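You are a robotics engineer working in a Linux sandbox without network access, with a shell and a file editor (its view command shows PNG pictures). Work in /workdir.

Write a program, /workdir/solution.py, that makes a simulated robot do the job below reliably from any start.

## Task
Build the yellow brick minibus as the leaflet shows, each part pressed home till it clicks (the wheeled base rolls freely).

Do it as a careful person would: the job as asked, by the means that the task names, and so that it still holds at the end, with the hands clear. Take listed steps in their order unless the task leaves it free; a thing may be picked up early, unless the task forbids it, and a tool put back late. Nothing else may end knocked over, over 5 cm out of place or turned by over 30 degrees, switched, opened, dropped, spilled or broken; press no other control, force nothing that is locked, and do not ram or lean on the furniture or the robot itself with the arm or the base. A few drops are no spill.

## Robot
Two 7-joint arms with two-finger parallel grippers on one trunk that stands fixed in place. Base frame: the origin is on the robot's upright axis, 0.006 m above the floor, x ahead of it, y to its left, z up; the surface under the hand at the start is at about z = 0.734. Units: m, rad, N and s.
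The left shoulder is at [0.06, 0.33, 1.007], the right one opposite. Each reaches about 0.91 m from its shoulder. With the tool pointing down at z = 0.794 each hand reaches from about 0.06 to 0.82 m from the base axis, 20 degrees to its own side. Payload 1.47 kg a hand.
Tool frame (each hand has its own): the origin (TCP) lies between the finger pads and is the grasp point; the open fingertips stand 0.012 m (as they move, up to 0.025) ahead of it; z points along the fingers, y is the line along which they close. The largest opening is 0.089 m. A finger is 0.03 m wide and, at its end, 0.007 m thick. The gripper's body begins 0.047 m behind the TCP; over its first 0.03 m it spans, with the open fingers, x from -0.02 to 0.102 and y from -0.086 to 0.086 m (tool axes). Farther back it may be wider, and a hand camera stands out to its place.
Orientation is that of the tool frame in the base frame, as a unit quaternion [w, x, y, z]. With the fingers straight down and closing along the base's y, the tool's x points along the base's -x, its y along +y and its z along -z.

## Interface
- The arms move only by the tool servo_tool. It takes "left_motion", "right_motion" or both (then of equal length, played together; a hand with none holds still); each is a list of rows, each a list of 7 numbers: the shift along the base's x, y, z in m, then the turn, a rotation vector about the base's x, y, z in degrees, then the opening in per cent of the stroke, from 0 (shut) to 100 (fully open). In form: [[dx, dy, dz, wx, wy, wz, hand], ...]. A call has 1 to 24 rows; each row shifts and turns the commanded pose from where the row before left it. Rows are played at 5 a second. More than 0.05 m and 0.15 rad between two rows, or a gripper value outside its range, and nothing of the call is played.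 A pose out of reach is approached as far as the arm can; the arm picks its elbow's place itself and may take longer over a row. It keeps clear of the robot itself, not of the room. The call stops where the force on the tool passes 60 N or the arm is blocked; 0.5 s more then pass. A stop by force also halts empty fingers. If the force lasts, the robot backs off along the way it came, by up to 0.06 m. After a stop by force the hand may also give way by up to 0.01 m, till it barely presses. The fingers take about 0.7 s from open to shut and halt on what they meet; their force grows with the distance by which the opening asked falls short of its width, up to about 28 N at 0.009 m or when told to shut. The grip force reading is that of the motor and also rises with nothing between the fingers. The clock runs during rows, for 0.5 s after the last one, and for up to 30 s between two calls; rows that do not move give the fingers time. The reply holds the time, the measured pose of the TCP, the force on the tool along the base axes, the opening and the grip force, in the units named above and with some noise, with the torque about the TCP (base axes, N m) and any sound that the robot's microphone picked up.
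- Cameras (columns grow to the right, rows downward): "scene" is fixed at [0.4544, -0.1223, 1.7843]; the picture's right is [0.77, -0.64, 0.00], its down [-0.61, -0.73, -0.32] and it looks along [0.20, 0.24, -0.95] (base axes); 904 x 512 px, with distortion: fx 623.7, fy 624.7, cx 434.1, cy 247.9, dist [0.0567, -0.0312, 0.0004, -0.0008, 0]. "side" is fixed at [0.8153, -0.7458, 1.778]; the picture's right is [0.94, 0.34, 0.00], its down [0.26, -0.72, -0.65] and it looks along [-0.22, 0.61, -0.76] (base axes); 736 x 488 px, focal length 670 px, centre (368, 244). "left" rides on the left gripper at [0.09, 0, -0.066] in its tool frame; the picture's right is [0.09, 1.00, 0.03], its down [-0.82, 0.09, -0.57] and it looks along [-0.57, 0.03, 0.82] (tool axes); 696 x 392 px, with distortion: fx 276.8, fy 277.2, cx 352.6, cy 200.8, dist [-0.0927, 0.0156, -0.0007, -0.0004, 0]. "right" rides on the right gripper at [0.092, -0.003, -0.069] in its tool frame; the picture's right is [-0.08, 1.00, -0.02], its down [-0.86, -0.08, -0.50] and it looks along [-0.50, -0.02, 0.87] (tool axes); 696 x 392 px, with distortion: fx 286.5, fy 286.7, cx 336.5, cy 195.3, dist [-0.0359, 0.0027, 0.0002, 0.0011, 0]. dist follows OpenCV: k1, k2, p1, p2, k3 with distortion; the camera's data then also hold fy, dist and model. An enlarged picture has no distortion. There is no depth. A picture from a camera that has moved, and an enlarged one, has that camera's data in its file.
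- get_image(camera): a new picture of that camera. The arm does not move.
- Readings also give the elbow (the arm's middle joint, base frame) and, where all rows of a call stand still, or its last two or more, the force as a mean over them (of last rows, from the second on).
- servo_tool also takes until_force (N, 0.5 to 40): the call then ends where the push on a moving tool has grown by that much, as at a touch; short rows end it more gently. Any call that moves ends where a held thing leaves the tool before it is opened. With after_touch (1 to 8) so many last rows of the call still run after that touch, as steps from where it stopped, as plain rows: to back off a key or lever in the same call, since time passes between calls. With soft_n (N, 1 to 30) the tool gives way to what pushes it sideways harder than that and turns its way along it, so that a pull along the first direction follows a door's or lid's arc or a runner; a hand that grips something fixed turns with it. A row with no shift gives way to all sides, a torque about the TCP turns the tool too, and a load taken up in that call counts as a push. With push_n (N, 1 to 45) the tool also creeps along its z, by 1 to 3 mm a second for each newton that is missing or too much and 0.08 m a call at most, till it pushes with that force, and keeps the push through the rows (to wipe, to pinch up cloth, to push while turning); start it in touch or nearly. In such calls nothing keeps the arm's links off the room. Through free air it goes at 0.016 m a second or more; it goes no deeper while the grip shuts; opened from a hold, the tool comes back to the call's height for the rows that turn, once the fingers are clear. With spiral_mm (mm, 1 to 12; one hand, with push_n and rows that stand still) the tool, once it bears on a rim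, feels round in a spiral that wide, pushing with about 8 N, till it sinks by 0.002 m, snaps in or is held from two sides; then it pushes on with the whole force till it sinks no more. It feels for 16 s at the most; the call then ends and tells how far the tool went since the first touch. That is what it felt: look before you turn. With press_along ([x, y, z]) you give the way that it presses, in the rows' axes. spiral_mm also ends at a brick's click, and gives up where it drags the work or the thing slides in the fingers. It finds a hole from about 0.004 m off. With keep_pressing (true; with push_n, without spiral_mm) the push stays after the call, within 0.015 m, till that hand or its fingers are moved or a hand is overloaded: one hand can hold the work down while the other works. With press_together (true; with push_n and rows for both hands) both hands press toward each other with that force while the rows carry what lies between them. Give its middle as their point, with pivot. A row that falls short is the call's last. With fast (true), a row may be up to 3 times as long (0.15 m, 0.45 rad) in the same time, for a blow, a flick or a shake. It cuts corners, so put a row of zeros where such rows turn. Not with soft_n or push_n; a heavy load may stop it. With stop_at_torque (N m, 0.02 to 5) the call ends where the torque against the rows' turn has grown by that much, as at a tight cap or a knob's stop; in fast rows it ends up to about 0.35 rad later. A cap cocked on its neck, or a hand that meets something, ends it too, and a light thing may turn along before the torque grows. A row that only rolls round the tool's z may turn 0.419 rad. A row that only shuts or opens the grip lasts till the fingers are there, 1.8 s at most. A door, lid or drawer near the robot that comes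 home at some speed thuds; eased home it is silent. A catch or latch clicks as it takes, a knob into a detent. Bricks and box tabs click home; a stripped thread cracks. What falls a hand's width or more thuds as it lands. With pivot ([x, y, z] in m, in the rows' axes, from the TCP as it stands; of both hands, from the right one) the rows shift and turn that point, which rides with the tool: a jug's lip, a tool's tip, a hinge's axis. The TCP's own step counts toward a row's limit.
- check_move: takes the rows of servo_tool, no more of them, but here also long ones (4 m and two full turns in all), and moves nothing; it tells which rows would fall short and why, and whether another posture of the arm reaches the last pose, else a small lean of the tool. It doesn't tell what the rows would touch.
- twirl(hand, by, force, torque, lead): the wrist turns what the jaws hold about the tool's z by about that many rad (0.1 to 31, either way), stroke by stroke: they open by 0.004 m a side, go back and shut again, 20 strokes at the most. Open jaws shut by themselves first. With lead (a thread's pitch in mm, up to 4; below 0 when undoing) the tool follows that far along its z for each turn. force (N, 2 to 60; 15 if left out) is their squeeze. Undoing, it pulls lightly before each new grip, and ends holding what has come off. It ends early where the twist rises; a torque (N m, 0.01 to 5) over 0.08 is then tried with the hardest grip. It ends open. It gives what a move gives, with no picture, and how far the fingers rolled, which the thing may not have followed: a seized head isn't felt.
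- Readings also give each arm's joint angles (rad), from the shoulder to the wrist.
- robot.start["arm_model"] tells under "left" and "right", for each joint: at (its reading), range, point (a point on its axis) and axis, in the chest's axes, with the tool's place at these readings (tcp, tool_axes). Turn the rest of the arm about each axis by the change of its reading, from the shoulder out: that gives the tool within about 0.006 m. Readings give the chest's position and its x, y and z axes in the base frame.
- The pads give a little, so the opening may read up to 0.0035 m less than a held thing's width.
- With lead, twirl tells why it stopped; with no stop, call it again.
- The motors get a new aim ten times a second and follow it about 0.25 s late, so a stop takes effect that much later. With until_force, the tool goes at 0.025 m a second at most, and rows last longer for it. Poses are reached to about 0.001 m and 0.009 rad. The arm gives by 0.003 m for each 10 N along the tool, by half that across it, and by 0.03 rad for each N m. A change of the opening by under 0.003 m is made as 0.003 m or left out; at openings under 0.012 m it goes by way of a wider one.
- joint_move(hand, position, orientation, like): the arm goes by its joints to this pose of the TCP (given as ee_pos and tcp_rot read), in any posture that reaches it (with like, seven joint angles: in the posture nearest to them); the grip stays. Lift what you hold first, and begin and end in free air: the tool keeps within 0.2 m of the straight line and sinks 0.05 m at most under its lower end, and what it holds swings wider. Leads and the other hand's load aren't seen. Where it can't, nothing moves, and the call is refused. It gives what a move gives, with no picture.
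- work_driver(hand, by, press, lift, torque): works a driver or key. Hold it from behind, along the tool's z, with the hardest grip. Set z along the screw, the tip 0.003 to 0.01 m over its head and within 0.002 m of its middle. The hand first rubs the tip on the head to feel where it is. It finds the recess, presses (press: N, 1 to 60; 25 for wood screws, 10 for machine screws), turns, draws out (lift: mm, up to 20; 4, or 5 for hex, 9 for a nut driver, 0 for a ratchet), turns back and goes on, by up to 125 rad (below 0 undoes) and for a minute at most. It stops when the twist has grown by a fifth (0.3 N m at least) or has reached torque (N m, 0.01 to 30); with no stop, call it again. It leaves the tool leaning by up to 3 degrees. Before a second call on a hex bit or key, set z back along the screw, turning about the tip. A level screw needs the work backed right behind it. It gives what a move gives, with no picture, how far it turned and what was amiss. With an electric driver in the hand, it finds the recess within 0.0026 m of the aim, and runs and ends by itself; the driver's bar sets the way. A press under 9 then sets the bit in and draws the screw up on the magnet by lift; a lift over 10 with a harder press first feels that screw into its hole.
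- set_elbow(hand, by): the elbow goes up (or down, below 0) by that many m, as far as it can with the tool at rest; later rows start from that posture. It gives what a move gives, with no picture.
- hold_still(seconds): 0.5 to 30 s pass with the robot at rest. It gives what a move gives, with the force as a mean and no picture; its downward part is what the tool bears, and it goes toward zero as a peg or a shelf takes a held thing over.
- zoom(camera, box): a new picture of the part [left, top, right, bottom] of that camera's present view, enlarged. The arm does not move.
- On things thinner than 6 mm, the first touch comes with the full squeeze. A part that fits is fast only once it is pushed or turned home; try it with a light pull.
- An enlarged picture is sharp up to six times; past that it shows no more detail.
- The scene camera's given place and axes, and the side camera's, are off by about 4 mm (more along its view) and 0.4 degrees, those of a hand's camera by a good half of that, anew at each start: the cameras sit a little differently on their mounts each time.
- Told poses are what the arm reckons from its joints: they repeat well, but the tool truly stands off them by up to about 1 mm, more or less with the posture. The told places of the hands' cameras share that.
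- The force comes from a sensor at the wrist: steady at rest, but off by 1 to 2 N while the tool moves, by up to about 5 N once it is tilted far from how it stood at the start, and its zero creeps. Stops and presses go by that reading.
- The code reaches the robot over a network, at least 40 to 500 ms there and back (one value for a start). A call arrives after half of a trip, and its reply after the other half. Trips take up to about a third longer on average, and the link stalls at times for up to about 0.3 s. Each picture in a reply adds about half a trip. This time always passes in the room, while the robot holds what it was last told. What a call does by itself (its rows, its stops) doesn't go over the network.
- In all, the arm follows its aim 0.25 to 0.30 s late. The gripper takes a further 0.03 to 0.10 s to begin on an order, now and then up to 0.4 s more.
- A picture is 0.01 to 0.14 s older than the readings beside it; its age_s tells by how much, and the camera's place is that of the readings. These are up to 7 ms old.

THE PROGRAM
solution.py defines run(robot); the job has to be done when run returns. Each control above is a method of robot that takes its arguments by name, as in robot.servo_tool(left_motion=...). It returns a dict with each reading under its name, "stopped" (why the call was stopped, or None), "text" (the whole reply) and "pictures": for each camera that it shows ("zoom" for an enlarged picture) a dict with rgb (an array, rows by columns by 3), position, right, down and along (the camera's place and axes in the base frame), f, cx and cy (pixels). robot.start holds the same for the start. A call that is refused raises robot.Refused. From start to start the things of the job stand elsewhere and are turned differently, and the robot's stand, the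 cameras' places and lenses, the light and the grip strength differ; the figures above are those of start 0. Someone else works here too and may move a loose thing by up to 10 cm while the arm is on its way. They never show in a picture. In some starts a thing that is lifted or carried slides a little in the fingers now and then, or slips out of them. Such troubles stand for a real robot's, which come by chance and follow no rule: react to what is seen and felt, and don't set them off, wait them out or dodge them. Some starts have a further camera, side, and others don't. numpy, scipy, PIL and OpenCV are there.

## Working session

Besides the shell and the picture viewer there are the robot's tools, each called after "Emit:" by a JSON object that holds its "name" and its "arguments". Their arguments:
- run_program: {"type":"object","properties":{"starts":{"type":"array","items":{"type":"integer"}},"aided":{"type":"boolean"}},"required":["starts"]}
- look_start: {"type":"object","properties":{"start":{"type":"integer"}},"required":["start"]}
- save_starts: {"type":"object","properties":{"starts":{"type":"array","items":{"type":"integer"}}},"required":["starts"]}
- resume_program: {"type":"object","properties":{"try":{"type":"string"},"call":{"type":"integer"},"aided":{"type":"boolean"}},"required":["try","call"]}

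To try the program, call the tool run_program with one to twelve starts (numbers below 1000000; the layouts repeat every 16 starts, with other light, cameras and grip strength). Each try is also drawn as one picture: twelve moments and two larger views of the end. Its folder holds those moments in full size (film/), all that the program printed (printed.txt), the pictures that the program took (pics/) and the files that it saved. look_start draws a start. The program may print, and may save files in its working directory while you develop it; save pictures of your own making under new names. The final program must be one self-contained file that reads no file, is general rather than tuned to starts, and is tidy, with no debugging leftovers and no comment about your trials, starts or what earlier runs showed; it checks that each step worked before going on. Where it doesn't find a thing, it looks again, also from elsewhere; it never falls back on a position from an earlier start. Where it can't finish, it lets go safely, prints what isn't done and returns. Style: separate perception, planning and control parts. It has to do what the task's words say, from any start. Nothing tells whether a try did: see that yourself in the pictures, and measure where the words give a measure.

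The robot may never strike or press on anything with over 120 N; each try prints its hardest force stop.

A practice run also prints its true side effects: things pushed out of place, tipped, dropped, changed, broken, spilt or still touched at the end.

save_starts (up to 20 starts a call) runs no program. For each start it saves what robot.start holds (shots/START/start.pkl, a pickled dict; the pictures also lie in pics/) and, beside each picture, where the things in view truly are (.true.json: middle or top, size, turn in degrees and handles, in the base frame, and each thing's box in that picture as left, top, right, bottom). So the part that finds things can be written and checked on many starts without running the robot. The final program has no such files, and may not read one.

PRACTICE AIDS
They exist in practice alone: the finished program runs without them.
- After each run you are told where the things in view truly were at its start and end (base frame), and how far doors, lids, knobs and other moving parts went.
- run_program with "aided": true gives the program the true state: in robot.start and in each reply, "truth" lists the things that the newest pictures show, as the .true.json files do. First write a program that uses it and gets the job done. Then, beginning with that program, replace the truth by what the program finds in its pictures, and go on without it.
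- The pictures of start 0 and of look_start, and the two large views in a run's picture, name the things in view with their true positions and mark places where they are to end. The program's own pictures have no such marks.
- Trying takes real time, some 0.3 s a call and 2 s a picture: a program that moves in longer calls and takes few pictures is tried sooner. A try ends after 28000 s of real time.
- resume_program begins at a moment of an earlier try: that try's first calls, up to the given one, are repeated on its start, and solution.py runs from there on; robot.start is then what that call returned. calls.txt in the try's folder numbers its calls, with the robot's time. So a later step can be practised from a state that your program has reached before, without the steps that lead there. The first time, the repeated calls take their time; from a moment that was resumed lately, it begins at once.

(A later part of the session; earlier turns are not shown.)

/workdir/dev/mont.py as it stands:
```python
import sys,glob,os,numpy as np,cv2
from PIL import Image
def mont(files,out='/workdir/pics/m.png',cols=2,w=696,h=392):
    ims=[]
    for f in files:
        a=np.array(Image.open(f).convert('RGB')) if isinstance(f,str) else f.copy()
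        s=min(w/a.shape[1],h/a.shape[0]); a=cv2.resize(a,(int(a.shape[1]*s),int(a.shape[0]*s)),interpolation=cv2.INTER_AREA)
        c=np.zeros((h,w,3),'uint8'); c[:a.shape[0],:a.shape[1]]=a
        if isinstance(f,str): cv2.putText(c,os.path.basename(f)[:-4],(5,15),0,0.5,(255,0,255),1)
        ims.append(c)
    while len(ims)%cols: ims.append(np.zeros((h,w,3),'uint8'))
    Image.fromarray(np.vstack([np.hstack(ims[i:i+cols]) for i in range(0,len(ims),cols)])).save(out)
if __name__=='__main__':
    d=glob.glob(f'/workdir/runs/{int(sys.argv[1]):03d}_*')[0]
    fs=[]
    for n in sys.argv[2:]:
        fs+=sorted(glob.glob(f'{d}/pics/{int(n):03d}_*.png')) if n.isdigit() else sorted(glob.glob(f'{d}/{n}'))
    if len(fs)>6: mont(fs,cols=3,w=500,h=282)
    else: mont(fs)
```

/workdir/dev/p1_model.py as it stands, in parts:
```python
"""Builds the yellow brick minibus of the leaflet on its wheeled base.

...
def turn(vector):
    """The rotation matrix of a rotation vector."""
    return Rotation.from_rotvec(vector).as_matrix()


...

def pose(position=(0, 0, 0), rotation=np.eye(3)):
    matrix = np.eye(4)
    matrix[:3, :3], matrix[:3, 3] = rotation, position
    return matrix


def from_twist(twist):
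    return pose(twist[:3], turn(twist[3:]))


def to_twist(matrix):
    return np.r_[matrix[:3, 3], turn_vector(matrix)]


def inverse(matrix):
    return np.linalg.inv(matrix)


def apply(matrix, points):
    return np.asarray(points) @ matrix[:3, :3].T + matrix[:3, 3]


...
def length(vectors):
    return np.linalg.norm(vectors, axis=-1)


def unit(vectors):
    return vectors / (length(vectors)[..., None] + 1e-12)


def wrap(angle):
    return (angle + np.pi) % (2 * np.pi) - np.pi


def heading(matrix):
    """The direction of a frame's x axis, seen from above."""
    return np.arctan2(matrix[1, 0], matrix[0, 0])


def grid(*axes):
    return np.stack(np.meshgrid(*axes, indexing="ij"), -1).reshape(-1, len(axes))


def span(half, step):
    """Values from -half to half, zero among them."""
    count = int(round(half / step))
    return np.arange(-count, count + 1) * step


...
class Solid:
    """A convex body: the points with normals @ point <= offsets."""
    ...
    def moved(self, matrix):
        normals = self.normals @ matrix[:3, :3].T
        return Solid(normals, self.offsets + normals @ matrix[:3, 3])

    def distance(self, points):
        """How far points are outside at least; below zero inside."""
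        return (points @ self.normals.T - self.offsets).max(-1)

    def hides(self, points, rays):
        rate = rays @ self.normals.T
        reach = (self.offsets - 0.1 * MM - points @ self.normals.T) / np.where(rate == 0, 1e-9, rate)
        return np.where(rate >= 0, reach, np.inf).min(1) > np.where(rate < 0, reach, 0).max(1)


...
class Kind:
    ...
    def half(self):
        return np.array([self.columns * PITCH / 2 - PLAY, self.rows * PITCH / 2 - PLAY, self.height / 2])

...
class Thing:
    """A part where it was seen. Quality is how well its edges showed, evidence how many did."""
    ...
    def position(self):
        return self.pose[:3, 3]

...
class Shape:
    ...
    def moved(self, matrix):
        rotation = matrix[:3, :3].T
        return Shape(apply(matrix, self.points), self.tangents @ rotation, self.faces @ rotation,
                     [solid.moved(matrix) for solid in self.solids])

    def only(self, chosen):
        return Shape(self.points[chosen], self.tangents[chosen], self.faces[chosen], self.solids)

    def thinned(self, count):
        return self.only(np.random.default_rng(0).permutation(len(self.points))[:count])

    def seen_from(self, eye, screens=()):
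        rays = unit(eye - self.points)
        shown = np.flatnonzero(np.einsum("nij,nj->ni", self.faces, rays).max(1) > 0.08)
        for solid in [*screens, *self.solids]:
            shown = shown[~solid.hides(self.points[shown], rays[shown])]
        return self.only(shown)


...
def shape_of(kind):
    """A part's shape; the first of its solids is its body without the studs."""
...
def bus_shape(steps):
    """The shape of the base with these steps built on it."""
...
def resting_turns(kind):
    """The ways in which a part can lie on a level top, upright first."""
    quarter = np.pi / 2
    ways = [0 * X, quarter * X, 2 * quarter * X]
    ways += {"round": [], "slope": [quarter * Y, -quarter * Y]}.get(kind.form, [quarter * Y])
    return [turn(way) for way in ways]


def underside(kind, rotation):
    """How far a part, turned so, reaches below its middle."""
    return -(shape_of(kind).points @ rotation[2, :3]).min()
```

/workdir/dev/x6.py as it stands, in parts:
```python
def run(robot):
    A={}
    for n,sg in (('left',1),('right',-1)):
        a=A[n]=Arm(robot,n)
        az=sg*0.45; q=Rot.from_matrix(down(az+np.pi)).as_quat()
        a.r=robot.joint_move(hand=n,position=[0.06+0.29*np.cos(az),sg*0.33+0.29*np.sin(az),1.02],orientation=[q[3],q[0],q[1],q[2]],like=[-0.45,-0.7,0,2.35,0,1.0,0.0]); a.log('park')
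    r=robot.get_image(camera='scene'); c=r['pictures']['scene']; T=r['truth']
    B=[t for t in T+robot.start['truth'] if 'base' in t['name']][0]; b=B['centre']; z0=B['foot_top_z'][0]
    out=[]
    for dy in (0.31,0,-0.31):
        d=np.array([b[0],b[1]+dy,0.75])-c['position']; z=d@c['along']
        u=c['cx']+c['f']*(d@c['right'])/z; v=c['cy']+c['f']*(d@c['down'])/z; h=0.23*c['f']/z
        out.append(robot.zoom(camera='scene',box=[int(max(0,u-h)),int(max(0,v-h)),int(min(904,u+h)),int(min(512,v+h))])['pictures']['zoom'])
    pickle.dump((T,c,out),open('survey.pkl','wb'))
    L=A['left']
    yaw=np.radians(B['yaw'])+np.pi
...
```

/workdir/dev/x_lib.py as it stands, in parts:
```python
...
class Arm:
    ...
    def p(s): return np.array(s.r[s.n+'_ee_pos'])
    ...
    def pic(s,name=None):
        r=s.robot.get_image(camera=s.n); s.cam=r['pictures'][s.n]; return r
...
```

```bash
cd /workdir && cat > dev/p2_see.py <<'EOF'
# ======================================================================================
# Perception
# ======================================================================================

HUES = {"orange": (-20, 32), "yellow": (22, 68), "green": (75, 185), "blue": (195, 255)}
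GOOD_MATCH = 0.22


class Picture:
    """An undistorted picture. Its pose is the told one, put right by the camera's mount error."""

    def __init__(self, data, mount):
        axes = Rotation.from_matrix(np.c_[data["right"], data["down"], data["along"]]).as_matrix()
        self.rgb = np.ascontiguousarray(data["rgb"]).astype(np.float32)
        self.told = pose(data["position"], axes)
        self.pose = self.told @ mount
        self.eye = self.pose[:3, 3]
        self.focal = float(data["f"])
        self.centre = np.array([data["cx"], data["cy"]]) - 0.5
        self.size = np.array(self.rgb.shape[1::-1])
        self._fields, self._masks = {}, {}

    def local(self, points):
        return (points - self.eye) @ self.pose[:3, :3]

    def project(self, points):
        local = self.local(points)
        return self.centre + self.focal * local[..., :2] / np.maximum(local[..., 2:], 1e-4)

    def margin(self, points):
        """How far inside the picture points lie, in pixels."""
        pixels = self.project(points)
        return np.minimum(pixels, self.size - 1 - pixels).min(-1)

    def scale(self, point):
        """Pixels for each metre at this point."""
        return self.focal / max(self.local(point)[2], 0.02)

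    def read(self, image, points):
        """An image's values where these points show; zero outside."""
        pixels = np.clip(np.rint(self.project(points)), 0, self.size - 1).astype(int)
        values = image[pixels[..., 1], pixels[..., 0]]
        values[self.margin(points) < 0] = 0
        return values

    def directions(self, points, tangents):
        local, along = self.local(points), tangents @ self.pose[:3, :3]
        return unit(along[..., :2] * local[..., 2:] - local[..., :2] * along[..., 2:])

    @cached_property
    def smooth(self):
        return cv2.GaussianBlur(self.rgb, (0, 0), 0.7)

    def edge_field(self, shrink):
        """Edge strength (0 to 1) and twice the edge's direction, as complex numbers."""
        if shrink not in self._fields:
            image = cv2.resize(self.rgb, None, fx=shrink, fy=shrink, interpolation=cv2.INTER_AREA)
            gx, gy = (cv2.Scharr(image, -1, *order) / 32 for order in ((1, 0), (0, 1)))
            energy = (gx * gx + gy * gy).sum(2) + (1.5 + 0.025 * length(image)) ** 2
            parts = np.dstack([(gy * gy - gx * gx).sum(2), -2 * (gx * gy).sum(2)]) / energy[..., None]
            parts = cv2.GaussianBlur(parts, (0, 0), 0.7)
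            self._fields[shrink] = np.pad((parts[..., 0] + 1j * parts[..., 1])[1:-1, 1:-1], 1)
        return self._fields[shrink]

    def mask(self, colour):
        if colour not in self._masks:
            self._masks[colour] = colour_mask(self.rgb, colour)
        return self._masks[colour]


def colour_mask(rgb, colour):
    hue, saturation, _ = cv2.split(cv2.cvtColor(cv2.GaussianBlur(rgb, (0, 0), 1.2) + 2, cv2.COLOR_RGB2HSV))
    if colour not in HUES:
        return saturation < 0.38
    low, high = HUES[colour]
    return ((hue - low) % 360 < high - low) & (saturation > (0.24 if colour == "green" else 0.45))


def scan(picture, shape, rotations, centres, density=1.2 / MM):
    """How well a shape's edges show (-1 to 1), for each rotation and each of some close centres."""
    middle = centres.mean(0)
    shrink = min(1.0, 2 ** (np.round(2 * np.log2(density / picture.scale(middle))) / 2))
    edges = picture.edge_field(shrink)
    back = np.swapaxes(rotations, 1, 2)
    points = shape.points @ back
    rays = unit((picture.eye - middle - points) @ rotations)
    facing = np.einsum("kij,rkj->rki", shape.faces, rays).max(2) > 0.08
    ways = picture.directions(middle + points, shape.tangents @ back)
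    weights = (facing * (ways[..., 0] - 1j * ways[..., 1]) ** 2).astype(np.complex64)
    lens = shrink * np.array([[picture.focal, 0, 0], [0, picture.focal, 0], [*(picture.centre + 0.5), 1 / shrink]])
    offsets = (points @ picture.pose[:3, :3] @ lens).astype(np.float32)
    origins = (picture.local(centres) @ lens).astype(np.float32)
    u, v, depth = (origins[None, :, None, k] + offsets[:, None, :, k] for k in range(3))
    index = (np.clip(v / depth, 0, edges.shape[0] - 1).astype(np.int32) * edges.shape[1]
             + np.clip(u / depth, 0, edges.shape[1] - 1).astype(np.int32))
    return (edges.take(index) @ weights[..., None])[..., 0].real / np.maximum(facing.sum(1), 1)[:, None]


def edge_offsets(picture, pixels, normals, spread):
    """How far along its normal an edge lies from each pixel, and how sure that is."""
    stride = max(0.5, spread / 5)
    steps = span(3 * spread + 2, stride)
    lines = pixels[:, None] + steps[None, :, None] * normals[:, None]
    sideways = (normals[:, ::-1] * [1, -1])[:, None]
    profile = np.mean([cv2.remap(picture.smooth, (lines + k * sideways).astype(np.float32), None,
                                 cv2.INTER_LINEAR, borderMode=cv2.BORDER_REPLICATE) for k in (-1.3, 0, 1.3)], 0)
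    slope = length(profile[:, 2:] - profile[:, :-2]) / np.sqrt(2 * stride)
    before, here, after = slope[:, :-2], slope[:, 1:-1], slope[:, 2:]
    peak = (here > before) & (here >= after)
    places = steps[2:-2] + peak * stride / 2 * (before - after) / np.minimum(before - 2 * here + after, -1e-6)
    contrast = (here / (1.5 + 0.025 * length(profile[:, 2:-2]))) ** 2
    weights = peak * contrast / (1 + contrast) * np.exp(-0.5 * (places / spread) ** 2)
    total = weights.sum(1)
    return (weights * places).sum(1) / (total + 1e-9), total / (total + 0.3)


def shown_edges(picture, shape, place, screens=()):
    back = inverse(place)
    shape = shape.only(picture.margin(apply(place, shape.points)) > 3)
    return shape.seen_from(apply(back, picture.eye), [screen.moved(back) for screen in screens])


def fit(picture, shape, guess, doubt, screens=(), reach=1.0 * MM):
    """Draws a shape onto the picture's edges, from a pose that is off by about `reach` at most.

    Doubt is how far the guess may be off, along and about the shape's own axes. Gives the pose,
    how well the edges match there, and how many of them are in view.
    """
    place, scale = guess, picture.scale(guess[:3, 3])
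    stiffness = np.diag(1 / np.square(doubt))
    for turn_number, spread in enumerate(np.geomspace(reach, 0.2 * MM, 10)):
        if turn_number % 5 == 0:
            edges = shown_edges(picture, shape, place, screens)
            if len(edges.points) < 25:
                return guess, 0.0, 0
        points = apply(place, edges.points)
        local = picture.local(points)
        normals = picture.directions(points, edges.tangents @ place[:3, :3].T)[:, ::-1] * [-1, 1]
        offsets, weights = edge_offsets(picture, picture.project(points), normals, max(0.8, spread * scale))
        pull = np.c_[normals, -(normals * local[:, :2]).sum(1) / local[:, 2]] * picture.focal / local[:, 2:]
        pull = pull @ picture.pose[:3, :3].T @ place[:3, :3]
        jacobian = np.c_[pull, np.cross(edges.points, pull)]
        weighted = jacobian.T * weights / 4
        strain = stiffness @ to_twist(inverse(guess) @ place)
        place = place @ from_twist(np.linalg.solve(weighted @ jacobian + stiffness, weighted @ offsets - strain))
    quality = scan(picture, edges, place[None, :3, :3], place[None, :3, 3], density=2.5 / MM)[0, 0]
    return place, float(quality), len(edges.points)


def colour_share(picture, kind, place, screens=()):
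    """The share of a part's body that shows in its colour."""
    edges = shape_of(kind).points
    points = apply(place, 0.8 * edges[np.abs(edges[:, 2]) <= kind.half[2] + 1e-6])
    shown = picture.margin(points) > 0
    for screen in screens:
        shown &= ~screen.hides(points, unit(picture.eye - points))
    return picture.read(picture.mask(kind.colour), points[shown]).mean() if shown.any() else 0.0


def overlap(first, second):
    """Whether two sightings claim the same room."""
    if length(first.position - second.position) > length(first.kind.half) + length(second.kind.half):
        return False
    for one, other in ((first, second), (second, first)):
        points = apply(one.pose, grid(*[np.linspace(-1, 1, 4)] * 3) * (one.kind.half - 5 * MM))
        points[:, 2] = other.position[2]
        if shape_of(other.kind).solids[0].moved(other.pose).distance(points).min() < 0:
            return True
    return False


def likely_middles(picture, kind, scale):
    """Where in a picture the middle of such a part may lie."""
    likely = cv2.GaussianBlur(picture.mask(kind.colour).astype(np.float32), (0, 0), 4 * MM * scale) > 0.6
    if kind.colour not in HUES:
        light = picture.rgb.min(2)
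        near, around = (cv2.blur(light, (int(size * scale) | 1,) * 2) for size in (0.02, 0.12))
        busy = cv2.blur(np.abs(picture.edge_field(1.0)), (int(0.032 * scale) | 1,) * 2)
        likely &= (busy > 0.1) & (near > 1.08 * around if kind.colour == "white" else near < 1.5 * around)
    return likely


def detect(pictures, kinds, low, high, floor_at, screens=(), known=(), toppled=False):
    """Finds parts of these kinds between two corners on the table, the best seen first."""
    cell = 24 * MM
    corners = grid(*[np.arange(a, b, cell) for a, b in zip(low, high)])
    spots = grid(*[np.arange(0, cell - MM, 2 * MM)] * 2)
    middles = np.c_[corners + cell / 2, [floor_at(corner + cell / 2) for corner in corners]]
    choices = np.argmax([picture.margin(middles + 0.02 * Z) for picture in pictures], 0)
    hints = []
    for kind, (number, picture) in itertools.product(kinds, enumerate(pictures)):
        mine = choices == number
        if not mine.any():
            continue
        likely = likely_middles(picture, kind, picture.scale(middles[mine].mean(0)))
        sample = shape_of(kind).thinned(220)
        for way, resting in enumerate(resting_turns(kind)[:None if toppled and kind is not BASE else 1]):
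            angles = np.arange(0, 2 * np.pi / (1 if way else kind.symmetry), 2.8 * MM / length(kind.half))
            rotations = turn(np.outer(angles, Z)) @ resting
            height = DECK - PLATE / 2 if kind is BASE else underside(kind, resting)
            for corner, middle in zip(corners[mine], middles[mine]):
                centres = np.c_[corner + spots, np.full(len(spots), middle[2] + height)]
                centres = centres[picture.read(likely, centres)]
                if len(centres):
                    scores = scan(picture, sample, rotations, centres)
                    for _ in range(2):
                        r, c = np.unravel_index(scores.argmax(), scores.shape)
                        hints.append((Thing(kind, pose(centres[c], rotations[r]), scores[r, c]), picture))
                        scores[:, length(centres - centres[c]) < 10 * MM] = -1
    sightings, tried = [], []
    for hint, picture in sorted(hints, key=lambda pair: -pair[0].quality):
        if hint.quality < GOOD_MATCH / 2:
            break
        rivals = [other for other in tried if other.kind is hint.kind and overlap(hint, other)]
        if len(rivals) > 3 or rivals and hint.quality < 0.7 * rivals[0].quality:
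            continue
        tried.append(hint)
        upward = np.abs(hint.pose[2, :3])
        doubt = np.r_[10 * MM - 7 * MM * upward, 0.5 * DEG + 5 * DEG * upward]
        place, quality, count = fit(picture, shape_of(hint.kind), hint.pose, doubt, screens, 1.3 * MM)
        quality *= min(1.0, colour_share(picture, hint.kind, place, screens) / 0.8)
        if quality > GOOD_MATCH:
            sightings.append(Thing(hint.kind, place, quality, quality ** 2 * np.sqrt(count)))
    found = []
    for thing in sorted(sightings, key=lambda thing: -thing.evidence):
        if not any(overlap(thing, other) for other in [*known, *found]):
            found.append(thing)
    return found


EOF
cat > dev/t_lib.py <<'EOF'
import sys,glob,pickle,time,json
sys.path.insert(0,'/workdir/dev')
from mont import mont
for _f in sorted(glob.glob('/workdir/dev/p[0-9]_*.py')): exec(compile(open(_f).read(),_f,'exec'))
np.set_printoptions(precision=3,suppress=True,linewidth=200)
def kindof(n):
    if 'wheel' in n and 'base' not in n or 'tray' in n: return None
    return BASE if 'wheeled base' in n else SLOPE if 'slop' in n else ROUND if 'round' in n else YELLOW if 'yellow two' in n else WHITE if 'white two' in n else WIDE_WINDOW if 'one-by-four' in n else SMALL_WINDOW if 'one-by-two' in n else None
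def true_things(T):
    o=[]
    for t in T:
        k=kindof(t['name'])
        if k: o.append(Thing(k,pose([*t['centre'][:2],t['foot_top_z'][1]-.0043-k.height/2],turn(Z*np.radians(t['yaw']-(90 if k is SLOPE else 0))))))
    return o
def overlay(pic,items,screens=(),im=None):
    im=pic.rgb.astype('uint8').copy() if im is None else im
    for it in items:
        sh,T,lab=(shape_of(it.kind),it.pose,f'{it.kind.name[:8]} {it.quality:.2f}') if isinstance(it,Thing) else it
        e=shown_edges(pic,sh,T,screens)
        for u,v in np.rint(pic.project(apply(T,e.points))).astype(int): im[v,u]=(255,0,255)
        u=pic.project(T[:3,3])
        if lab and np.abs(u).max()<2000: cv2.putText(im,lab,(int(u[0])-30,int(u[1])-20),0,0.4,(0,255,255),1)
    return im
KINDS=[BASE,YELLOW,WHITE,SLOPE,WIDE_WINDOW,SMALL_WINDOW,ROUND]
def compare(found,true):
    for f in found:
        t=min(true,key=lambda t:length(t.position-f.position)); s=t.kind.symmetry
        print(f'  {f.kind.name[:12]:12} q {f.quality:.2f} e {f.evidence:5.2f}', 'OK ' if t.kind is f.kind and length(t.position-f.position)<.03 and f.upright else 'BAD', ((f.position-t.position)*1000).round(1), round(wrap((heading(f.pose)-heading(t.pose))*s)/s/DEG,1))
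EOF
cat > dev/t1.py <<'EOF'
from t_lib import *
for f in sorted(glob.glob('runs/01[34]*/survey.pkl')):
    T,c,tiles=pickle.load(open(f,'rb')); true=true_things(T)
    pics=[Picture(p,np.eye(4)) for p in tiles]
    t=time.time(); found=detect(pics,KINDS,(0.35,-0.5),(0.95,0.7),lambda p:0.744); print(f,time.time()-t,len(true))
    compare(found,true)
mont([overlay(p,found) for p in pics],w=904,h=513)
EOF
python3 dev/t1.py
```

```text
runs/013_start18/survey.pkl 12.519934892654419 13
  wheeled base q 0.61 e 13.63 OK  [-5.7  0.6 -0.4] -0.3
  yellow brick q 0.74 e 11.14 OK  [-5.8  3.4 -4.8] -0.2
  yellow brick q 0.74 e 11.11 OK  [-3.  -1.4 -5.3] -0.1
  yellow brick q 0.72 e 10.60 OK  [-5.   1.5 -5.1] 0.4
  wide window  q 0.73 e 10.49 OK  [-5.2  2.9 -5.6] 0.2
  wide window  q 0.72 e 10.15 OK  [-5.4  3.9 -5.6] 0.5
  yellow brick q 0.71 e  9.96 OK  [-5.6  2.8 -4.9] 0.4
  yellow slope q 0.76 e  9.93 OK  [-2.8  0.2 -5. ] 0.5
  white brick  q 0.67 e  9.05 OK  [-3.2 -0.9 -5.2] 0.5
  small window q 0.76 e  8.86 OK  [-4.   2.  -6.2] 0.4
  white brick  q 0.61 e  7.63 OK  [-6.4  2.  -1.1] 0.3
  orange round q 0.71 e  7.01 OK  [-4.2 -1.1 -5.4] -0.5
  small window q 0.67 e  6.52 OK  [-4.2 -1.  -5.9] 0.3
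  orange round q 0.24 e  0.82 BAD [113.6 110.1  -5.5] 149.3
  orange round q 0.24 e  0.76 BAD [111.5 147.1  -5.6] 147.3
runs/013_start27/survey.pkl 18.853143215179443 13
  wheeled base q 0.57 e 11.54 OK  [ 0.3 12.1  7.2] 0.1
  yellow brick q 0.72 e 10.31 OK  [-1.6 11.8  8.4] 0.2
  yellow brick q 0.69 e  9.87 OK  [ 1.6 13.5  7.1] 0.7
  yellow brick q 0.69 e  9.55 OK  [ 1.3 12.3  7.3] 0.3
  yellow brick q 0.70 e  9.48 OK  [-1.6 10.9  8.5] 0.7
  white brick  q 0.67 e  9.30 OK  [-2.3 12.1  8.4] 0.3
  yellow slope q 0.72 e  9.13 OK  [ 1.4 12.8  7.9] 0.3
  wide window  q 0.70 e  9.11 OK  [ 2.5 13.3  8.2] 0.4
  white brick  q 0.62 e  7.92 OK  [ 1.1 12.2  8.1] 0.9
  wide window  q 0.62 e  7.57 OK  [-3.9 10.9 11.5] 1.0
  orange round q 0.70 e  6.76 OK  [-1.8 10.9  8.1] 0.1
  small window q 0.65 e  6.44 OK  [ 1.9 13.2  8.1] 0.1
  small window q 0.57 e  4.92 OK  [-1.1 10.8  8.4] 0.3
runs/014_start20/survey.pkl 13.741196393966675 13
  wheeled base q 0.66 e 15.46 OK  [ 7.6 -0.4 -0.2] 0.3
  yellow brick q 0.78 e 12.39 OK  [ 8.4  0.  -2.7] -0.4
  yellow brick q 0.77 e 11.92 OK  [ 7.9  0.2 -2.2] -0.5
  yellow brick q 0.73 e 10.86 OK  [ 8.   1.1 -2.7] -0.3
  wide window  q 0.73 e 10.27 OK  [ 7.9  0.9 -2.4] 0.1
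  yellow brick q 0.70 e 10.13 OK  [ 8.8  1.5 -2.8] 0.5
  wide window  q 0.72 e 10.01 OK  [ 8.8  0.5 -2.3] 0.1
  yellow slope q 0.74 e  9.70 OK  [ 8.   0.6 -2.6] -0.4
  white brick  q 0.68 e  9.22 OK  [ 8.3  0.5 -2.4] 0.3
  white brick  q 0.64 e  8.56 OK  [ 8.6  0.6 -2.6] -0.0
  small window q 0.73 e  8.08 OK  [ 8.4  0.  -2.3] -0.3
  orange round q 0.76 e  7.84 OK  [ 8.5 -0.3 -2.8] -0.4
  small window q 0.67 e  6.44 OK  [ 7.8 -0.2 -2.3] -0.0
  orange round q 0.25 e  0.87 BAD [170.1 235.7  -2.5] -75.9
  white brick  q 0.23 e  0.78 BAD [183.7 -53.7  -2.5] -71.7
```

```bash
cd /workdir && sed -i 's/^GOOD_MATCH = 0.22/GOOD_MATCH = 0.33/' dev/p2_see.py && cat >> dev/t_lib.py <<'EOF'
def undist(c,s=1):
    K=np.array([[c['f'],0,c['cx']-.5],[0,c.get('fy',c['f']),c['cy']-.5],[0,0,1]]); N=np.array([[c['f']*s,0,c['cx']*s-.5],[0,c['f']*s,c['cy']*s-.5],[0,0,1]])
    h,w=c['rgb'].shape[:2]; m=cv2.initUndistortRectifyMap(K,np.array(c.get('dist',np.zeros(5))),None,N,(int(w*s),int(h*s)),cv2.CV_32FC1)
    return dict(c,rgb=cv2.remap(c['rgb'],*m,cv2.INTER_CUBIC),f=c['f']*s,cx=c['cx']*s,cy=c['cy']*s)
def load(png):
    d=json.load(open(png[:-4]+'.json')); d['rgb']=cv2.imread(png)[...,::-1]; return d
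EOF
cat > dev/t2.py <<'EOF'
from t_lib import *
import cProfile,pstats
T,c,tiles=pickle.load(open('runs/014_start20/survey.pkl','rb')); true=true_things(T)
p=Picture(load('runs/014_start20/pics/009_zoom.png'),np.eye(4))
t=time.time(); found=detect([p],KINDS,(0.5,-0.2),(0.8,0.5),lambda p:0.746); print(time.time()-t); compare(found,true); out=[overlay(p,found)]
V=pickle.load(open('runs/012_start5/views.pkl','rb'))+pickle.load(open('runs/012_start6/views.pkl','rb'))
for t,hand,P,R,pic in V[::3]:
    p=Picture(pic,np.eye(4)); tr=true_things([t]); c=tr[0].position[:2]
    t0=time.time(); found=detect([p],[k for k in KINDS if (k is BASE)==(tr[0].kind is BASE)],c-.04,c+.04,lambda p:t['foot_top_z'][0]); print(round(time.time()-t0,1),end=' '); compare(found,tr); out.append(overlay(p,found))
mont(out[:9],cols=3,w=600,h=338)
pics=[Picture(p,np.eye(4)) for p in tiles]
cProfile.run('detect(pics,KINDS,(0.35,-0.5),(0.95,0.7),lambda p:0.744)','/tmp/prof'); pstats.Stats('/tmp/prof').sort_stats('cumtime').print_stats(9)
EOF
python3 dev/t2.py | cut -c1-150
```

```text
5.194920063018799
  wheeled base q 0.58 e 11.99 OK  [-1.2  3.   1. ] 0.5
  white brick  q 0.75 e 10.00 OK  [-0.7  3.4  1. ] 0.5
  yellow slope q 0.71 e  8.83 OK  [-2.4  2.9  2.9] -0.1
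  wide window  q 0.69 e  7.78 OK  [-3.8  6.4  1.6] 0.7
  small window q 0.81 e  5.82 OK  [-2.3  7.4  0.1] 1.3
  yellow brick q 0.53 e  5.65 OK  [-3.1  4.1  2.3] -0.1
  white brick  q 0.40 e  3.04 OK  [ 0.2 -2.5  2.3] 0.0
0.4   yellow brick q 0.81 e 13.41 OK  [-0.6 -0.9  3.3] 0.4
  small window q 0.63 e  3.58 BAD [31.2 42.2 10.4] -32.4
0.4   yellow brick q 0.75 e 11.02 OK  [-0.2  1.3  3.6] 0.3
  small window q 0.55 e  4.32 BAD [31.2 43.2 12.5] -31.6
0.6   wheeled base q 0.74 e 19.32 OK  [ 1.2 -1.1  3.4] -0.3
0.3   wide window  q 0.78 e 11.28 OK  [ 0.7 -0.7  3.8] 0.3
  small window q 0.58 e  4.73 BAD [46.8 34.9  3.9] -56.1
0.3   yellow slope q 0.76 e 10.00 OK  [0.2 1.8 3.4] 0.3
0.3   yellow slope q 0.74 e  9.76 OK  [-0.  -0.2  3.4] 0.4
0.3   small window q 0.81 e  9.87 OK  [1.5 0.4 3.3] 0.3
  yellow slope q 0.38 e  2.12 BAD [-37.8  48.1  -7.3] 47.4
0.2   white brick  q 0.76 e 11.29 OK  [1.2 0.1 3.2] 0.2
  wide window  q 0.78 e 10.25 BAD [-36.6  49.3  12.6] -28.1
0.3   orange round q 0.78 e  8.42 OK  [-3.7  2.8  2.2] -0.5
0.3   orange round q 0.80 e  8.70 OK  [ 0.8 -2.5  1.9] -0.5
0.2   small window q 0.37 e  1.69 OK  [12.9 11.  -2.1] 4.1
0.3   yellow brick q 0.40 e  3.15 OK  [-8.4 -8.   1.3] 0.1
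0.2   white brick  q 0.73 e 10.65 OK  [-1.3 -3.5  1.4] -0.1
0.2   white brick  q 0.66 e  9.00 OK  [-3.   3.6  1.9] -0.1
0.3   orange round q 0.78 e  8.32 OK  [ 3.2 -1.4  1.2] 0.1
0.6   wheeled base q 0.70 e 16.53 OK  [1.9 2.5 0.1] -0.0
0.4   wide window  q 0.79 e 11.57 OK  [-2.9 -1.7 -0.8] -0.3
  wide window  q 0.44 e  2.45 BAD [14.1 45.6 -0.1] 25.2
0.4   wide window  q 0.81 e 12.52 OK  [-1.4  3.9 -0.3] -0.2
  wide window  q 0.81 e  7.88 BAD [15.  48.   0.5] 17.3
0.4   yellow slope q 0.81 e 11.64 OK  [ 2.  -1.  -1.3] 0.5
Mon Jan  4 07:29:15 2027    /tmp/prof

         1009467 function calls (1009402 primitive calls) in 11.953 seconds

   Ordered by: cumulative time
   List reduced from 228 to 9 due to restriction <9>

   ncalls  tottime  percall  cumtime  percall filename:lineno(function)
        1    0.000    0.000   11.955   11.955 {built-in method builtins.exec}
        1    0.001    0.001   11.955   11.955 <string>:1(<module>)
        1    0.251    0.251   11.954   11.954 /workdir/dev/p2_see.py:183(detect)
     1187    1.747    0.001    9.431    0.008 /workdir/dev/p2_see.py:79(scan)
     1187    2.104    0.002    2.104    0.002 {method 'take' of 'numpy.ndarray' objects}
     4748    1.918    0.000    1.918    0.000 /workdir/dev/p2_see.py:93(<genexpr>)
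    39377    1.475    0.000    1.475    0.000 {method 'reduce' of 'numpy.ufunc' objects}
       84    0.042    0.001    1.265    0.015 /workdir/dev/p2_see.py:123(fit)
```

View /workdir/pics/m.png

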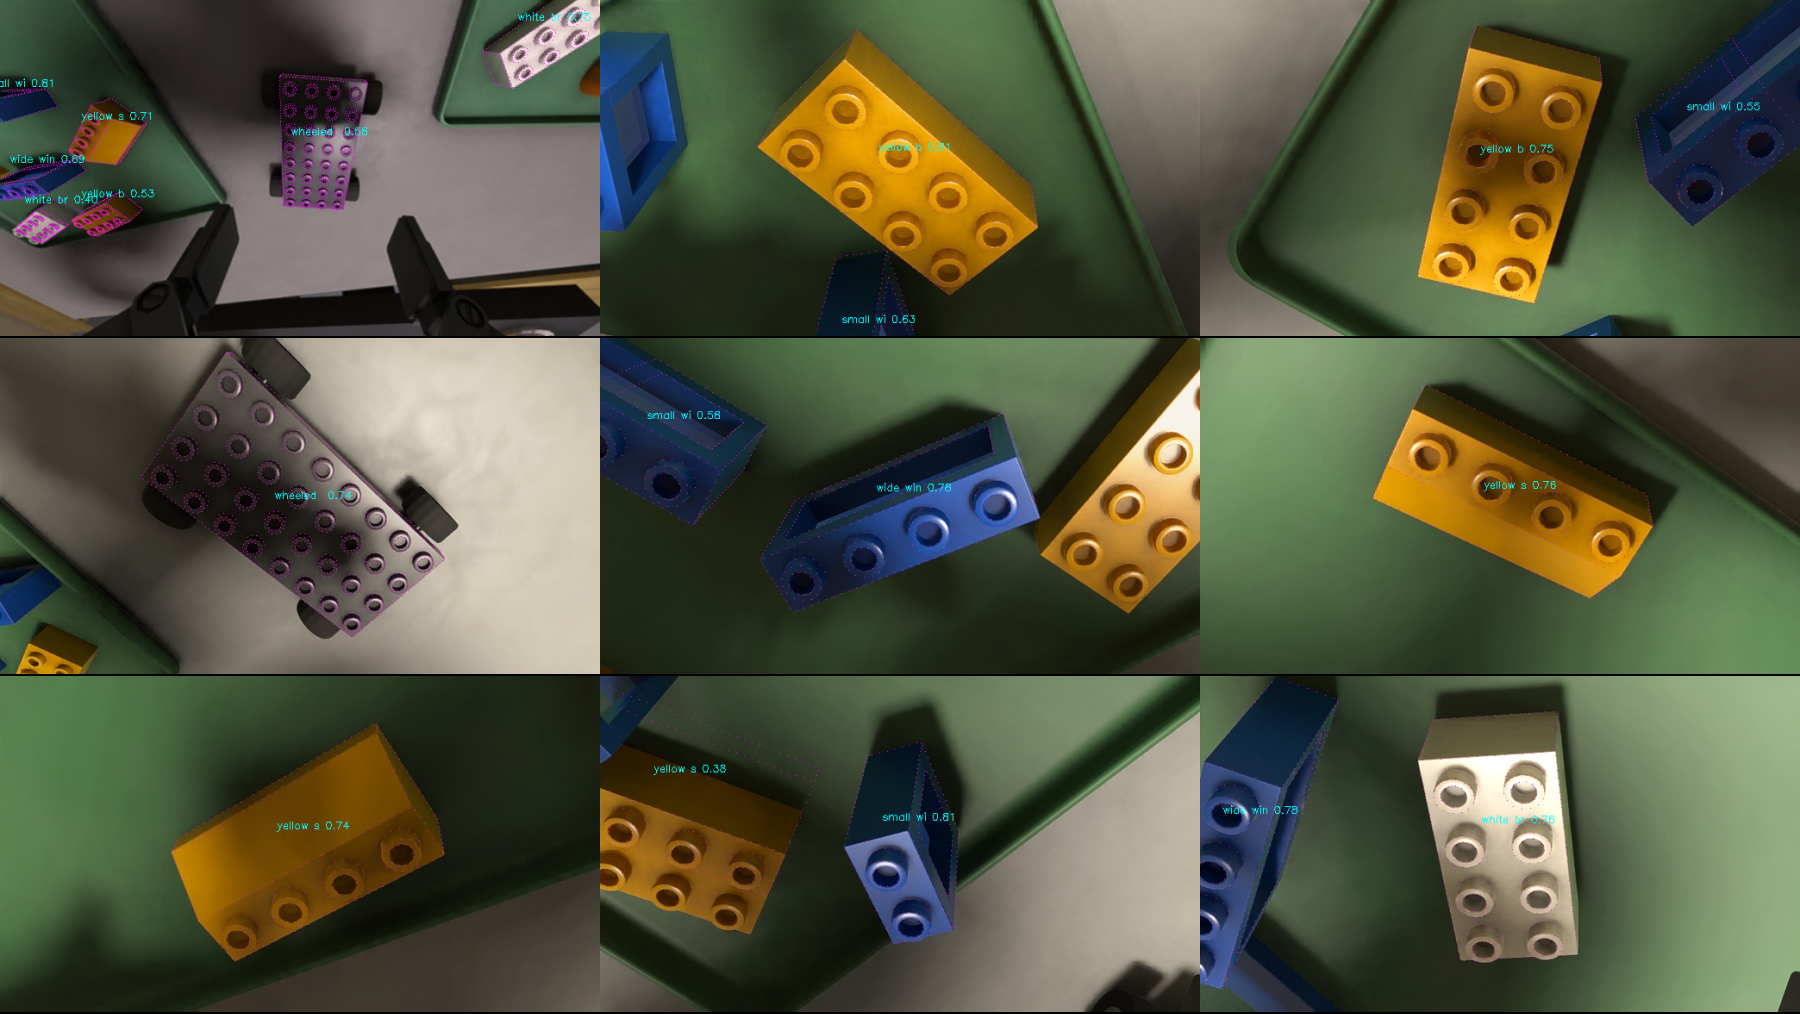

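```bash
cd /workdir && cat > dev/t2.py <<'EOF'
from t_lib import *
V=pickle.load(open('runs/012_start5/views.pkl','rb'))+pickle.load(open('runs/012_start6/views.pkl','rb')); out=[]
for i,(t,hand,P,R,pic) in enumerate(V):
    p=Picture(pic,np.eye(4)); tr=true_things([t]); c=tr[0].position[:2]
    found=detect([p],[k for k in KINDS if (k is BASE)==(tr[0].kind is BASE)],c-.04,c+.04,lambda p:t['foot_top_z'][0])
    f=[f for f in found if length(f.position-tr[0].position)<.007 and f.kind is tr[0].kind and f.quality>.55]
    if not f: print(i,t); compare(found,tr); out.append(overlay(p,found))
if out: mont(out[:6],cols=3,w=600,h=338)
EOF
python3 dev/t2.py | cut -c1-190
```

```text
30 {'name': 'blue one-by-two window frame', 'centre': [0.498, 0.238, 0.77], 'size': [0.032, 0.016, 0.043], 'yaw': 34.0, 'tilt': 0, 'foot_top_z': [0.749, 0.792]}
  small window q 0.37 e  1.69 OK  [12.9 11.  -2.1] 4.1
31 {'name': 'blue one-by-two window frame', 'centre': [0.498, 0.238, 0.77], 'size': [0.032, 0.016, 0.043], 'yaw': 34.0, 'tilt': 0, 'foot_top_z': [0.749, 0.792]}
33 {'name': 'yellow two-by-four brick', 'centre': [0.534, 0.325, 0.761], 'size': [0.064, 0.032, 0.023], 'yaw': 49.0, 'tilt': 0, 'foot_top_z': [0.749, 0.773]}
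  yellow brick q 0.40 e  3.15 OK  [-8.4 -8.   1.3] 0.1
41 {'name': 'orange round brick', 'centre': [0.68, 0.337, 0.761], 'size': [0.032, 0.032, 0.023], 'yaw': 101.0, 'tilt': 0, 'foot_top_z': [0.749, 0.773]}
49 {'name': 'blue one-by-four window frame', 'centre': [0.574, -0.24, 0.77], 'size': [0.064, 0.016, 0.043], 'yaw': -41.0, 'tilt': 0, 'foot_top_z': [0.749, 0.792]}
  wide window  q 0.80 e 12.11 BAD [17.9 42.5 -1.3] 17.4
  small window q 0.69 e  5.84 BAD [-9.5  8.1  0.5] -0.2
```

View /workdir/pics/m.png

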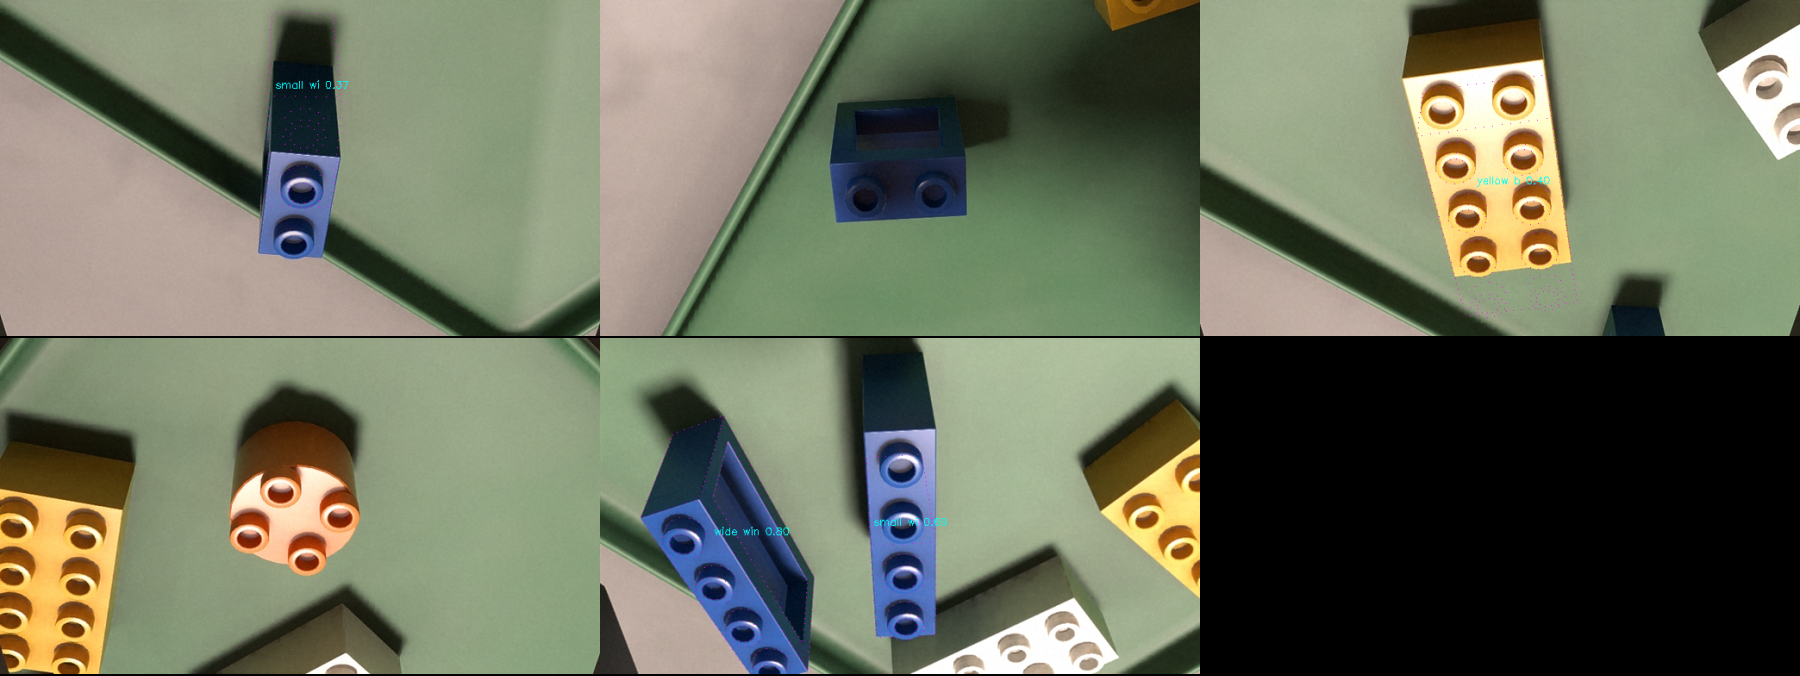

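```bash
cd /workdir && python3 - <<'EOF'
import re
s=open('dev/p2_see.py').read()
s=s.replace('''HUES = {"orange": (-20, 32), "yellow": (22, 68), "green": (75, 185), "blue": (195, 255)}''','''TINTS = {"orange": (-20, 32, 0.45), "yellow": (22, 68, 0.5), "green": (75, 185, 0.24), "blue": (180, 260, 0.42)}''')
s=s.replace('''    if colour not in HUES:
        return saturation < 0.38
    low, high = HUES[colour]
    return ((hue - low) % 360 < high - low) & (saturation > (0.24 if colour == "green" else 0.45))
''','''    if colour not in TINTS:
        return saturation < 0.5
    first_hue, last_hue, least_saturation = TINTS[colour]
    return ((hue - first_hue) % 360 < last_hue - first_hue) & (saturation > least_saturation)
''')
s=s.replace('''def colour_share(picture, kind, place, screens=()):
    """The share of a part's body that shows in its colour."""''','''def colour_match(picture, kind, place, screens=()):
    """Whether a part shows in its colour (0 to 1); glare may wash out most of a tint."""''')
s=s.replace('''    return picture.read(picture.mask(kind.colour), points[shown]).mean() if shown.any() else 0.0
''','''    share = picture.read(picture.mask(kind.colour), points[shown]).mean() if shown.any() else 0.0
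    return float(np.interp(share, (0.05, 0.3) if kind.colour in TINTS else (0.5, 0.8), (0, 1)))
''')
s=s.replace('''(0, 0), 4 * MM * scale) > 0.6
    if kind.colour not in HUES:''','''(0, 0), 4 * MM * scale) > 0.6
    if kind.colour not in TINTS:''')
s=s.replace('''likely = cv2.GaussianBlur(picture.mask(kind.colour).astype(np.float32), (0, 0), 4 * MM * scale) > 0.6''','''likely = cv2.blur(picture.mask(kind.colour).astype(np.float32), (int(PITCH * scale) | 1,) * 2) > 0.25''')
s=s.replace('''quality *= min(1.0, colour_share(picture, hint.kind, place, screens) / 0.8)''','''quality *= colour_match(picture, hint.kind, place, screens)''')
open('dev/p2_see.py','w').write(s)
EOF
python3 dev/t2.py | cut -c1-190; python3 dev/t1.py | grep -v OK
```

```text
33 {'name': 'yellow two-by-four brick', 'centre': [0.534, 0.325, 0.761], 'size': [0.064, 0.032, 0.023], 'yaw': 49.0, 'tilt': 0, 'foot_top_z': [0.749, 0.773]}
  yellow brick q 0.54 e  5.67 OK  [-8.4 -8.   1.3] 0.1
runs/013_start18/survey.pkl 13.448813438415527 13
runs/013_start27/survey.pkl 16.67993927001953 13
runs/014_start20/survey.pkl 12.097325563430786 13
```

```bash
cd /workdir && python3 - <<'EOF'
s=open('dev/p2_see.py').read()
s=s.replace('''    likely = cv2.blur(picture.mask(kind.colour).astype(np.float32), (int(PITCH * scale) | 1,) * 2) > 0.25
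''','''    window = (int(PITCH * scale) | 1,) * 2
    filled = cv2.morphologyEx(picture.mask(kind.colour).astype(np.float32), cv2.MORPH_CLOSE, np.ones(window))
    likely = cv2.blur(filled, window) > 0.4
''')
open('dev/p2_see.py','w').write(s)
EOF
python3 dev/t2.py | cut -c1-190; python3 dev/t1.py | grep -v OK
```

```text
runs/013_start18/survey.pkl 12.878743886947632 13
runs/013_start27/survey.pkl 16.6408748626709 13
runs/014_start20/survey.pkl 11.80686068534851 13
```

```bash
cd /workdir && cat > dev/p3_table.py <<'EOF'
class TopView:
    """Pictures laid flat on a level plane, cell by cell."""
    CELL = 2 * MM
    LOW, HIGH = np.array([0.2, -0.8]), np.array([1.15, 0.8])

    def __init__(self, pictures, height):
        axes = [np.arange(a, b, self.CELL) for a, b in zip(self.LOW, self.HIGH)]
        self.points = grid(*axes, [height]).reshape(len(axes[0]), len(axes[1]), 3)
        margins = np.array([picture.margin(self.points) for picture in pictures])
        self.pictures, self.source, self.shown = pictures, margins.argmax(0), margins.max(0) > 3

    def gather(self, image_of):
        result = np.zeros(self.shown.shape, np.uint8)
        for number, picture in enumerate(self.pictures):
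            mine = self.shown & (self.source == number)
            result[mine] = picture.read(image_of(picture), self.points[mine])
        return result

    def patches(self, mask, least_area):
        """The outlines of a mask's patches in the base frame, the largest first."""
        hulls = [cv2.convexHull(c) for c in cv2.findContours(mask, cv2.RETR_EXTERNAL, cv2.CHAIN_APPROX_NONE)[0]]
        hulls = sorted((h for h in hulls if cv2.contourArea(h) * self.CELL ** 2 > least_area),
                       key=lambda hull: -cv2.contourArea(hull))
        return [(self.LOW + hull[:, 0, ::-1] * self.CELL).astype(np.float32) for hull in hulls]


@dataclass
class Tray:
    pose: np.ndarray
    half: np.ndarray

    def outside(self, places):
        """How far places (x, y) lie outside the tray; below zero within it."""
        local = (np.asarray(places)[..., :2] - self.pose[:2, 3]) @ self.pose[:2, :2]
        return (np.abs(local) - self.half).max(-1)

    def solids(self, table):
        block = Solid.box([*-self.half, table - 0.1], [*self.half, table + TRAY_RIM])
        walls = [block.cut(-way, way * np.r_[self.half - TRAY_WALL, 0]) for way in (X, -X, Y, -Y)]
        return [solid.moved(self.pose) for solid in walls]


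def find_trays(pictures, table):
    top = TopView(pictures, table + 0.8 * TRAY_RIM)
    green = cv2.morphologyEx(top.gather(lambda picture: picture.mask("green")), cv2.MORPH_CLOSE, np.ones((3, 3)))
    trays = []
    for outline in top.patches(cv2.morphologyEx(green, cv2.MORPH_OPEN, np.ones((4, 4))), 0.03)[:2]:
        middle, size, angle = cv2.minAreaRect(outline)
        if max(size) < 0.45:
            trays.append(Tray(pose([*middle, 0], turn(Z * angle * DEG)), np.array(size) / 2))
    return trays


def read_table(picture, table, trays, base):
    """The bare places on the table with the room round each, and the leaflet as solids."""
    top = TopView([picture], table)
    places = top.points[..., :2]
    clutter = top.gather(lambda view: np.abs(view.edge_field(1.0)) > 0.3)
    clutter[length(places - base[:2]) < 0.105] = 0
    near_tray = np.min([tray.outside(places) for tray in trays] + [np.ones(clutter.shape)], 0)
    room = cv2.distanceTransform((top.shown & (clutter == 0) & (near_tray > 0)).astype(np.uint8), cv2.DIST_L2, 5)
    labels = cv2.connectedComponents((room * top.CELL > 0.02).astype(np.uint8))[1]
    bare = labels == labels.flat[length(places - base[:2]).argmin()]
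    clutter[(near_tray < 0.016) | (places[..., 0] < base[0] + 0.05) | (np.abs(places[..., 1] - base[1]) > 0.4)] = 0
    printed = cv2.morphologyEx(clutter, cv2.MORPH_CLOSE, np.ones((15, 15)))
    leaflets = []
    for outline in top.patches(cv2.morphologyEx(printed, cv2.MORPH_OPEN, np.ones((9, 9))), 0.015)[:1]:
        sides = unit(np.roll(outline, -1, 0) - outline)[:, ::-1] * [1, -1]
        sides *= np.sign((sides * (outline - outline.mean(0))).sum(1))[:, None]
        normals = unit(np.c_[sides, 0.25 * (sides[:, 0] < -0.8)])
        offsets = (normals * np.c_[outline, np.full(len(outline), table)]).sum(1) + 0.015
        leaflets.append(Solid(normals, offsets))
    return places[bare], room[bare] * top.CELL, leaflets


def track(picture, shape, guess, shifts, turns, doubt, screens=()):
    """Finds a shape near a guess, among these shifts and turns (base frame) about its middle."""
    edges = shown_edges(picture, shape, guess, screens).thinned(300)
    if len(edges.points) < 25:
        return guess, 0.0
    rotations, centres = turn(turns) @ guess[:3, :3], guess[:3, 3] + shifts
    scores = scan(picture, edges, rotations, centres, density=1.5 / MM)
    r, c = np.unravel_index(scores.argmax(), scores.shape)
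    return fit(picture, shape, pose(centres[c], rotations[r]), doubt, screens)[:2]


def track_bus(picture, steps, guess, screens=(), slack=1.0):
    shifts = grid(span(22 * MM * slack, 1.5 * MM), span(9 * MM * slack, 1.5 * MM), [0]) @ guess[:3, :3].T
    turns = np.outer(span(6 * DEG * slack, 1.5 * DEG), Z)
    return track(picture, bus_shape(steps), guess, shifts, turns, [5 * MM] * 3 + [2 * DEG] * 3, screens)


def track_held(picture, kind, guess, tool, screens=(), slack=1.0):
    """Finds the part between the fingers, where it can slide along the pads and swing about them."""
    slide = span(7.5 * MM * slack, 1.5 * MM)
    shifts = grid(slide, [0], slide) @ tool[:3, :3].T
    spins = span(10 * DEG * slack, 5 * DEG) if kind.form == "round" else [0]
    turns = grid([0], span(15 * DEG * slack, 3 * DEG), spins) @ tool[:3, :3].T
    return track(picture, shape_of(kind), guess, shifts, turns, [4 * MM] * 3 + [3 * DEG] * 3, screens)


def solve_mount(sightings):
    """A hand camera's mount error and the base's pose, from (told camera pose, base in camera) pairs."""
    first = sightings[0][0] @ sightings[0][1]
    noise = np.array([0.3 * MM] * 3 + [0.2 * DEG] * 3)

    def misfit(values):
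        mount, base = from_twist(values[:6]), first @ from_twist(values[6:])
        errors = [to_twist(inverse(base) @ told @ mount @ seen) / noise for told, seen in sightings]
        return np.r_[np.ravel(errors), values[:3] / (4 * MM), values[3:6] / (0.4 * DEG), base[:2, 2] / (0.15 * DEG)]

    result = least_squares(misfit, np.zeros(12), loss="soft_l1", x_scale=1e-3)
    return from_twist(result.x[:6]), first @ from_twist(result.x[6:]), float(np.sqrt(np.mean(result.fun ** 2)))


EOF
cat > dev/t3.py <<'EOF'
from t_lib import *
out=[]
def one(c,T):
    p=Picture(undist(c),np.eye(4)); b=[t for t in T if 'wheeled base' in t['name']][0]; z=b['foot_top_z'][0]
    trays=find_trays([p],z); places,room,leaf=read_table(p,z,trays,np.array(b['centre']))
    top=TopView([p],z); im=p.read(p.rgb.astype('uint8'),top.points)
    ij=np.rint((places-top.LOW)/top.CELL).astype(int); im[ij[room>.11,0],ij[room>.11,1],2]=255
    for t in trays: im[np.abs(t.outside(top.points))<.002]=(255,0,0)
    for l in leaf: im[np.abs(l.distance(top.points))<.002]=(255,0,255)
    print([t.half*2 for t in trays])
    out.append(np.ascontiguousarray(im[::-1,::-1]))
for s in range(16):
    T=sum([(lambda d:d if isinstance(d,list) else d['things'])(json.load(open(f))) for f in glob.glob(f'shots/{s}/pics/*.true.json')],[])
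    one(pickle.load(open(f'shots/{s}/start.pkl','rb'))['pictures']['scene'],T)
for f in sorted(glob.glob('runs/01[34]*/survey.pkl')):
    T,c,_=pickle.load(open(f,'rb')); one(c,T)
mont(out,cols=4,w=450,h=268)
EOF
time python3 dev/t3.py
```

```text
[array([0.285, 0.299]), array([0.306, 0.285])]
[array([0.302, 0.282]), array([0.298, 0.283])]
[array([0.286, 0.299]), array([0.286, 0.305])]
[array([0.288, 0.302])]
[array([0.287, 0.303]), array([0.299, 0.285])]
[array([0.288, 0.303]), array([0.286, 0.3  ])]
[array([0.286, 0.3  ]), array([0.302, 0.256])]
[array([0.284, 0.302]), array([0.298, 0.282])]
[array([0.283, 0.288]), array([0.283, 0.298])]
[array([0.291, 0.304])]
[array([0.286, 0.301]), array([0.269, 0.275])]
[array([0.303, 0.291]), array([0.302, 0.288])]
[array([0.299, 0.284]), array([0.283, 0.298])]
[array([0.303, 0.289]), array([0.305, 0.287])]
[array([0.286, 0.303]), array([0.285, 0.299])]
[array([0.29 , 0.302]), array([0.3  , 0.286])]
[array([0.289, 0.305]), array([0.288, 0.301])]
[array([0.305, 0.29 ]), array([0.302, 0.288])]
[array([0.282, 0.299])]
real	0m7.146s
user	0m10.721s
sys	0m0.316s
```

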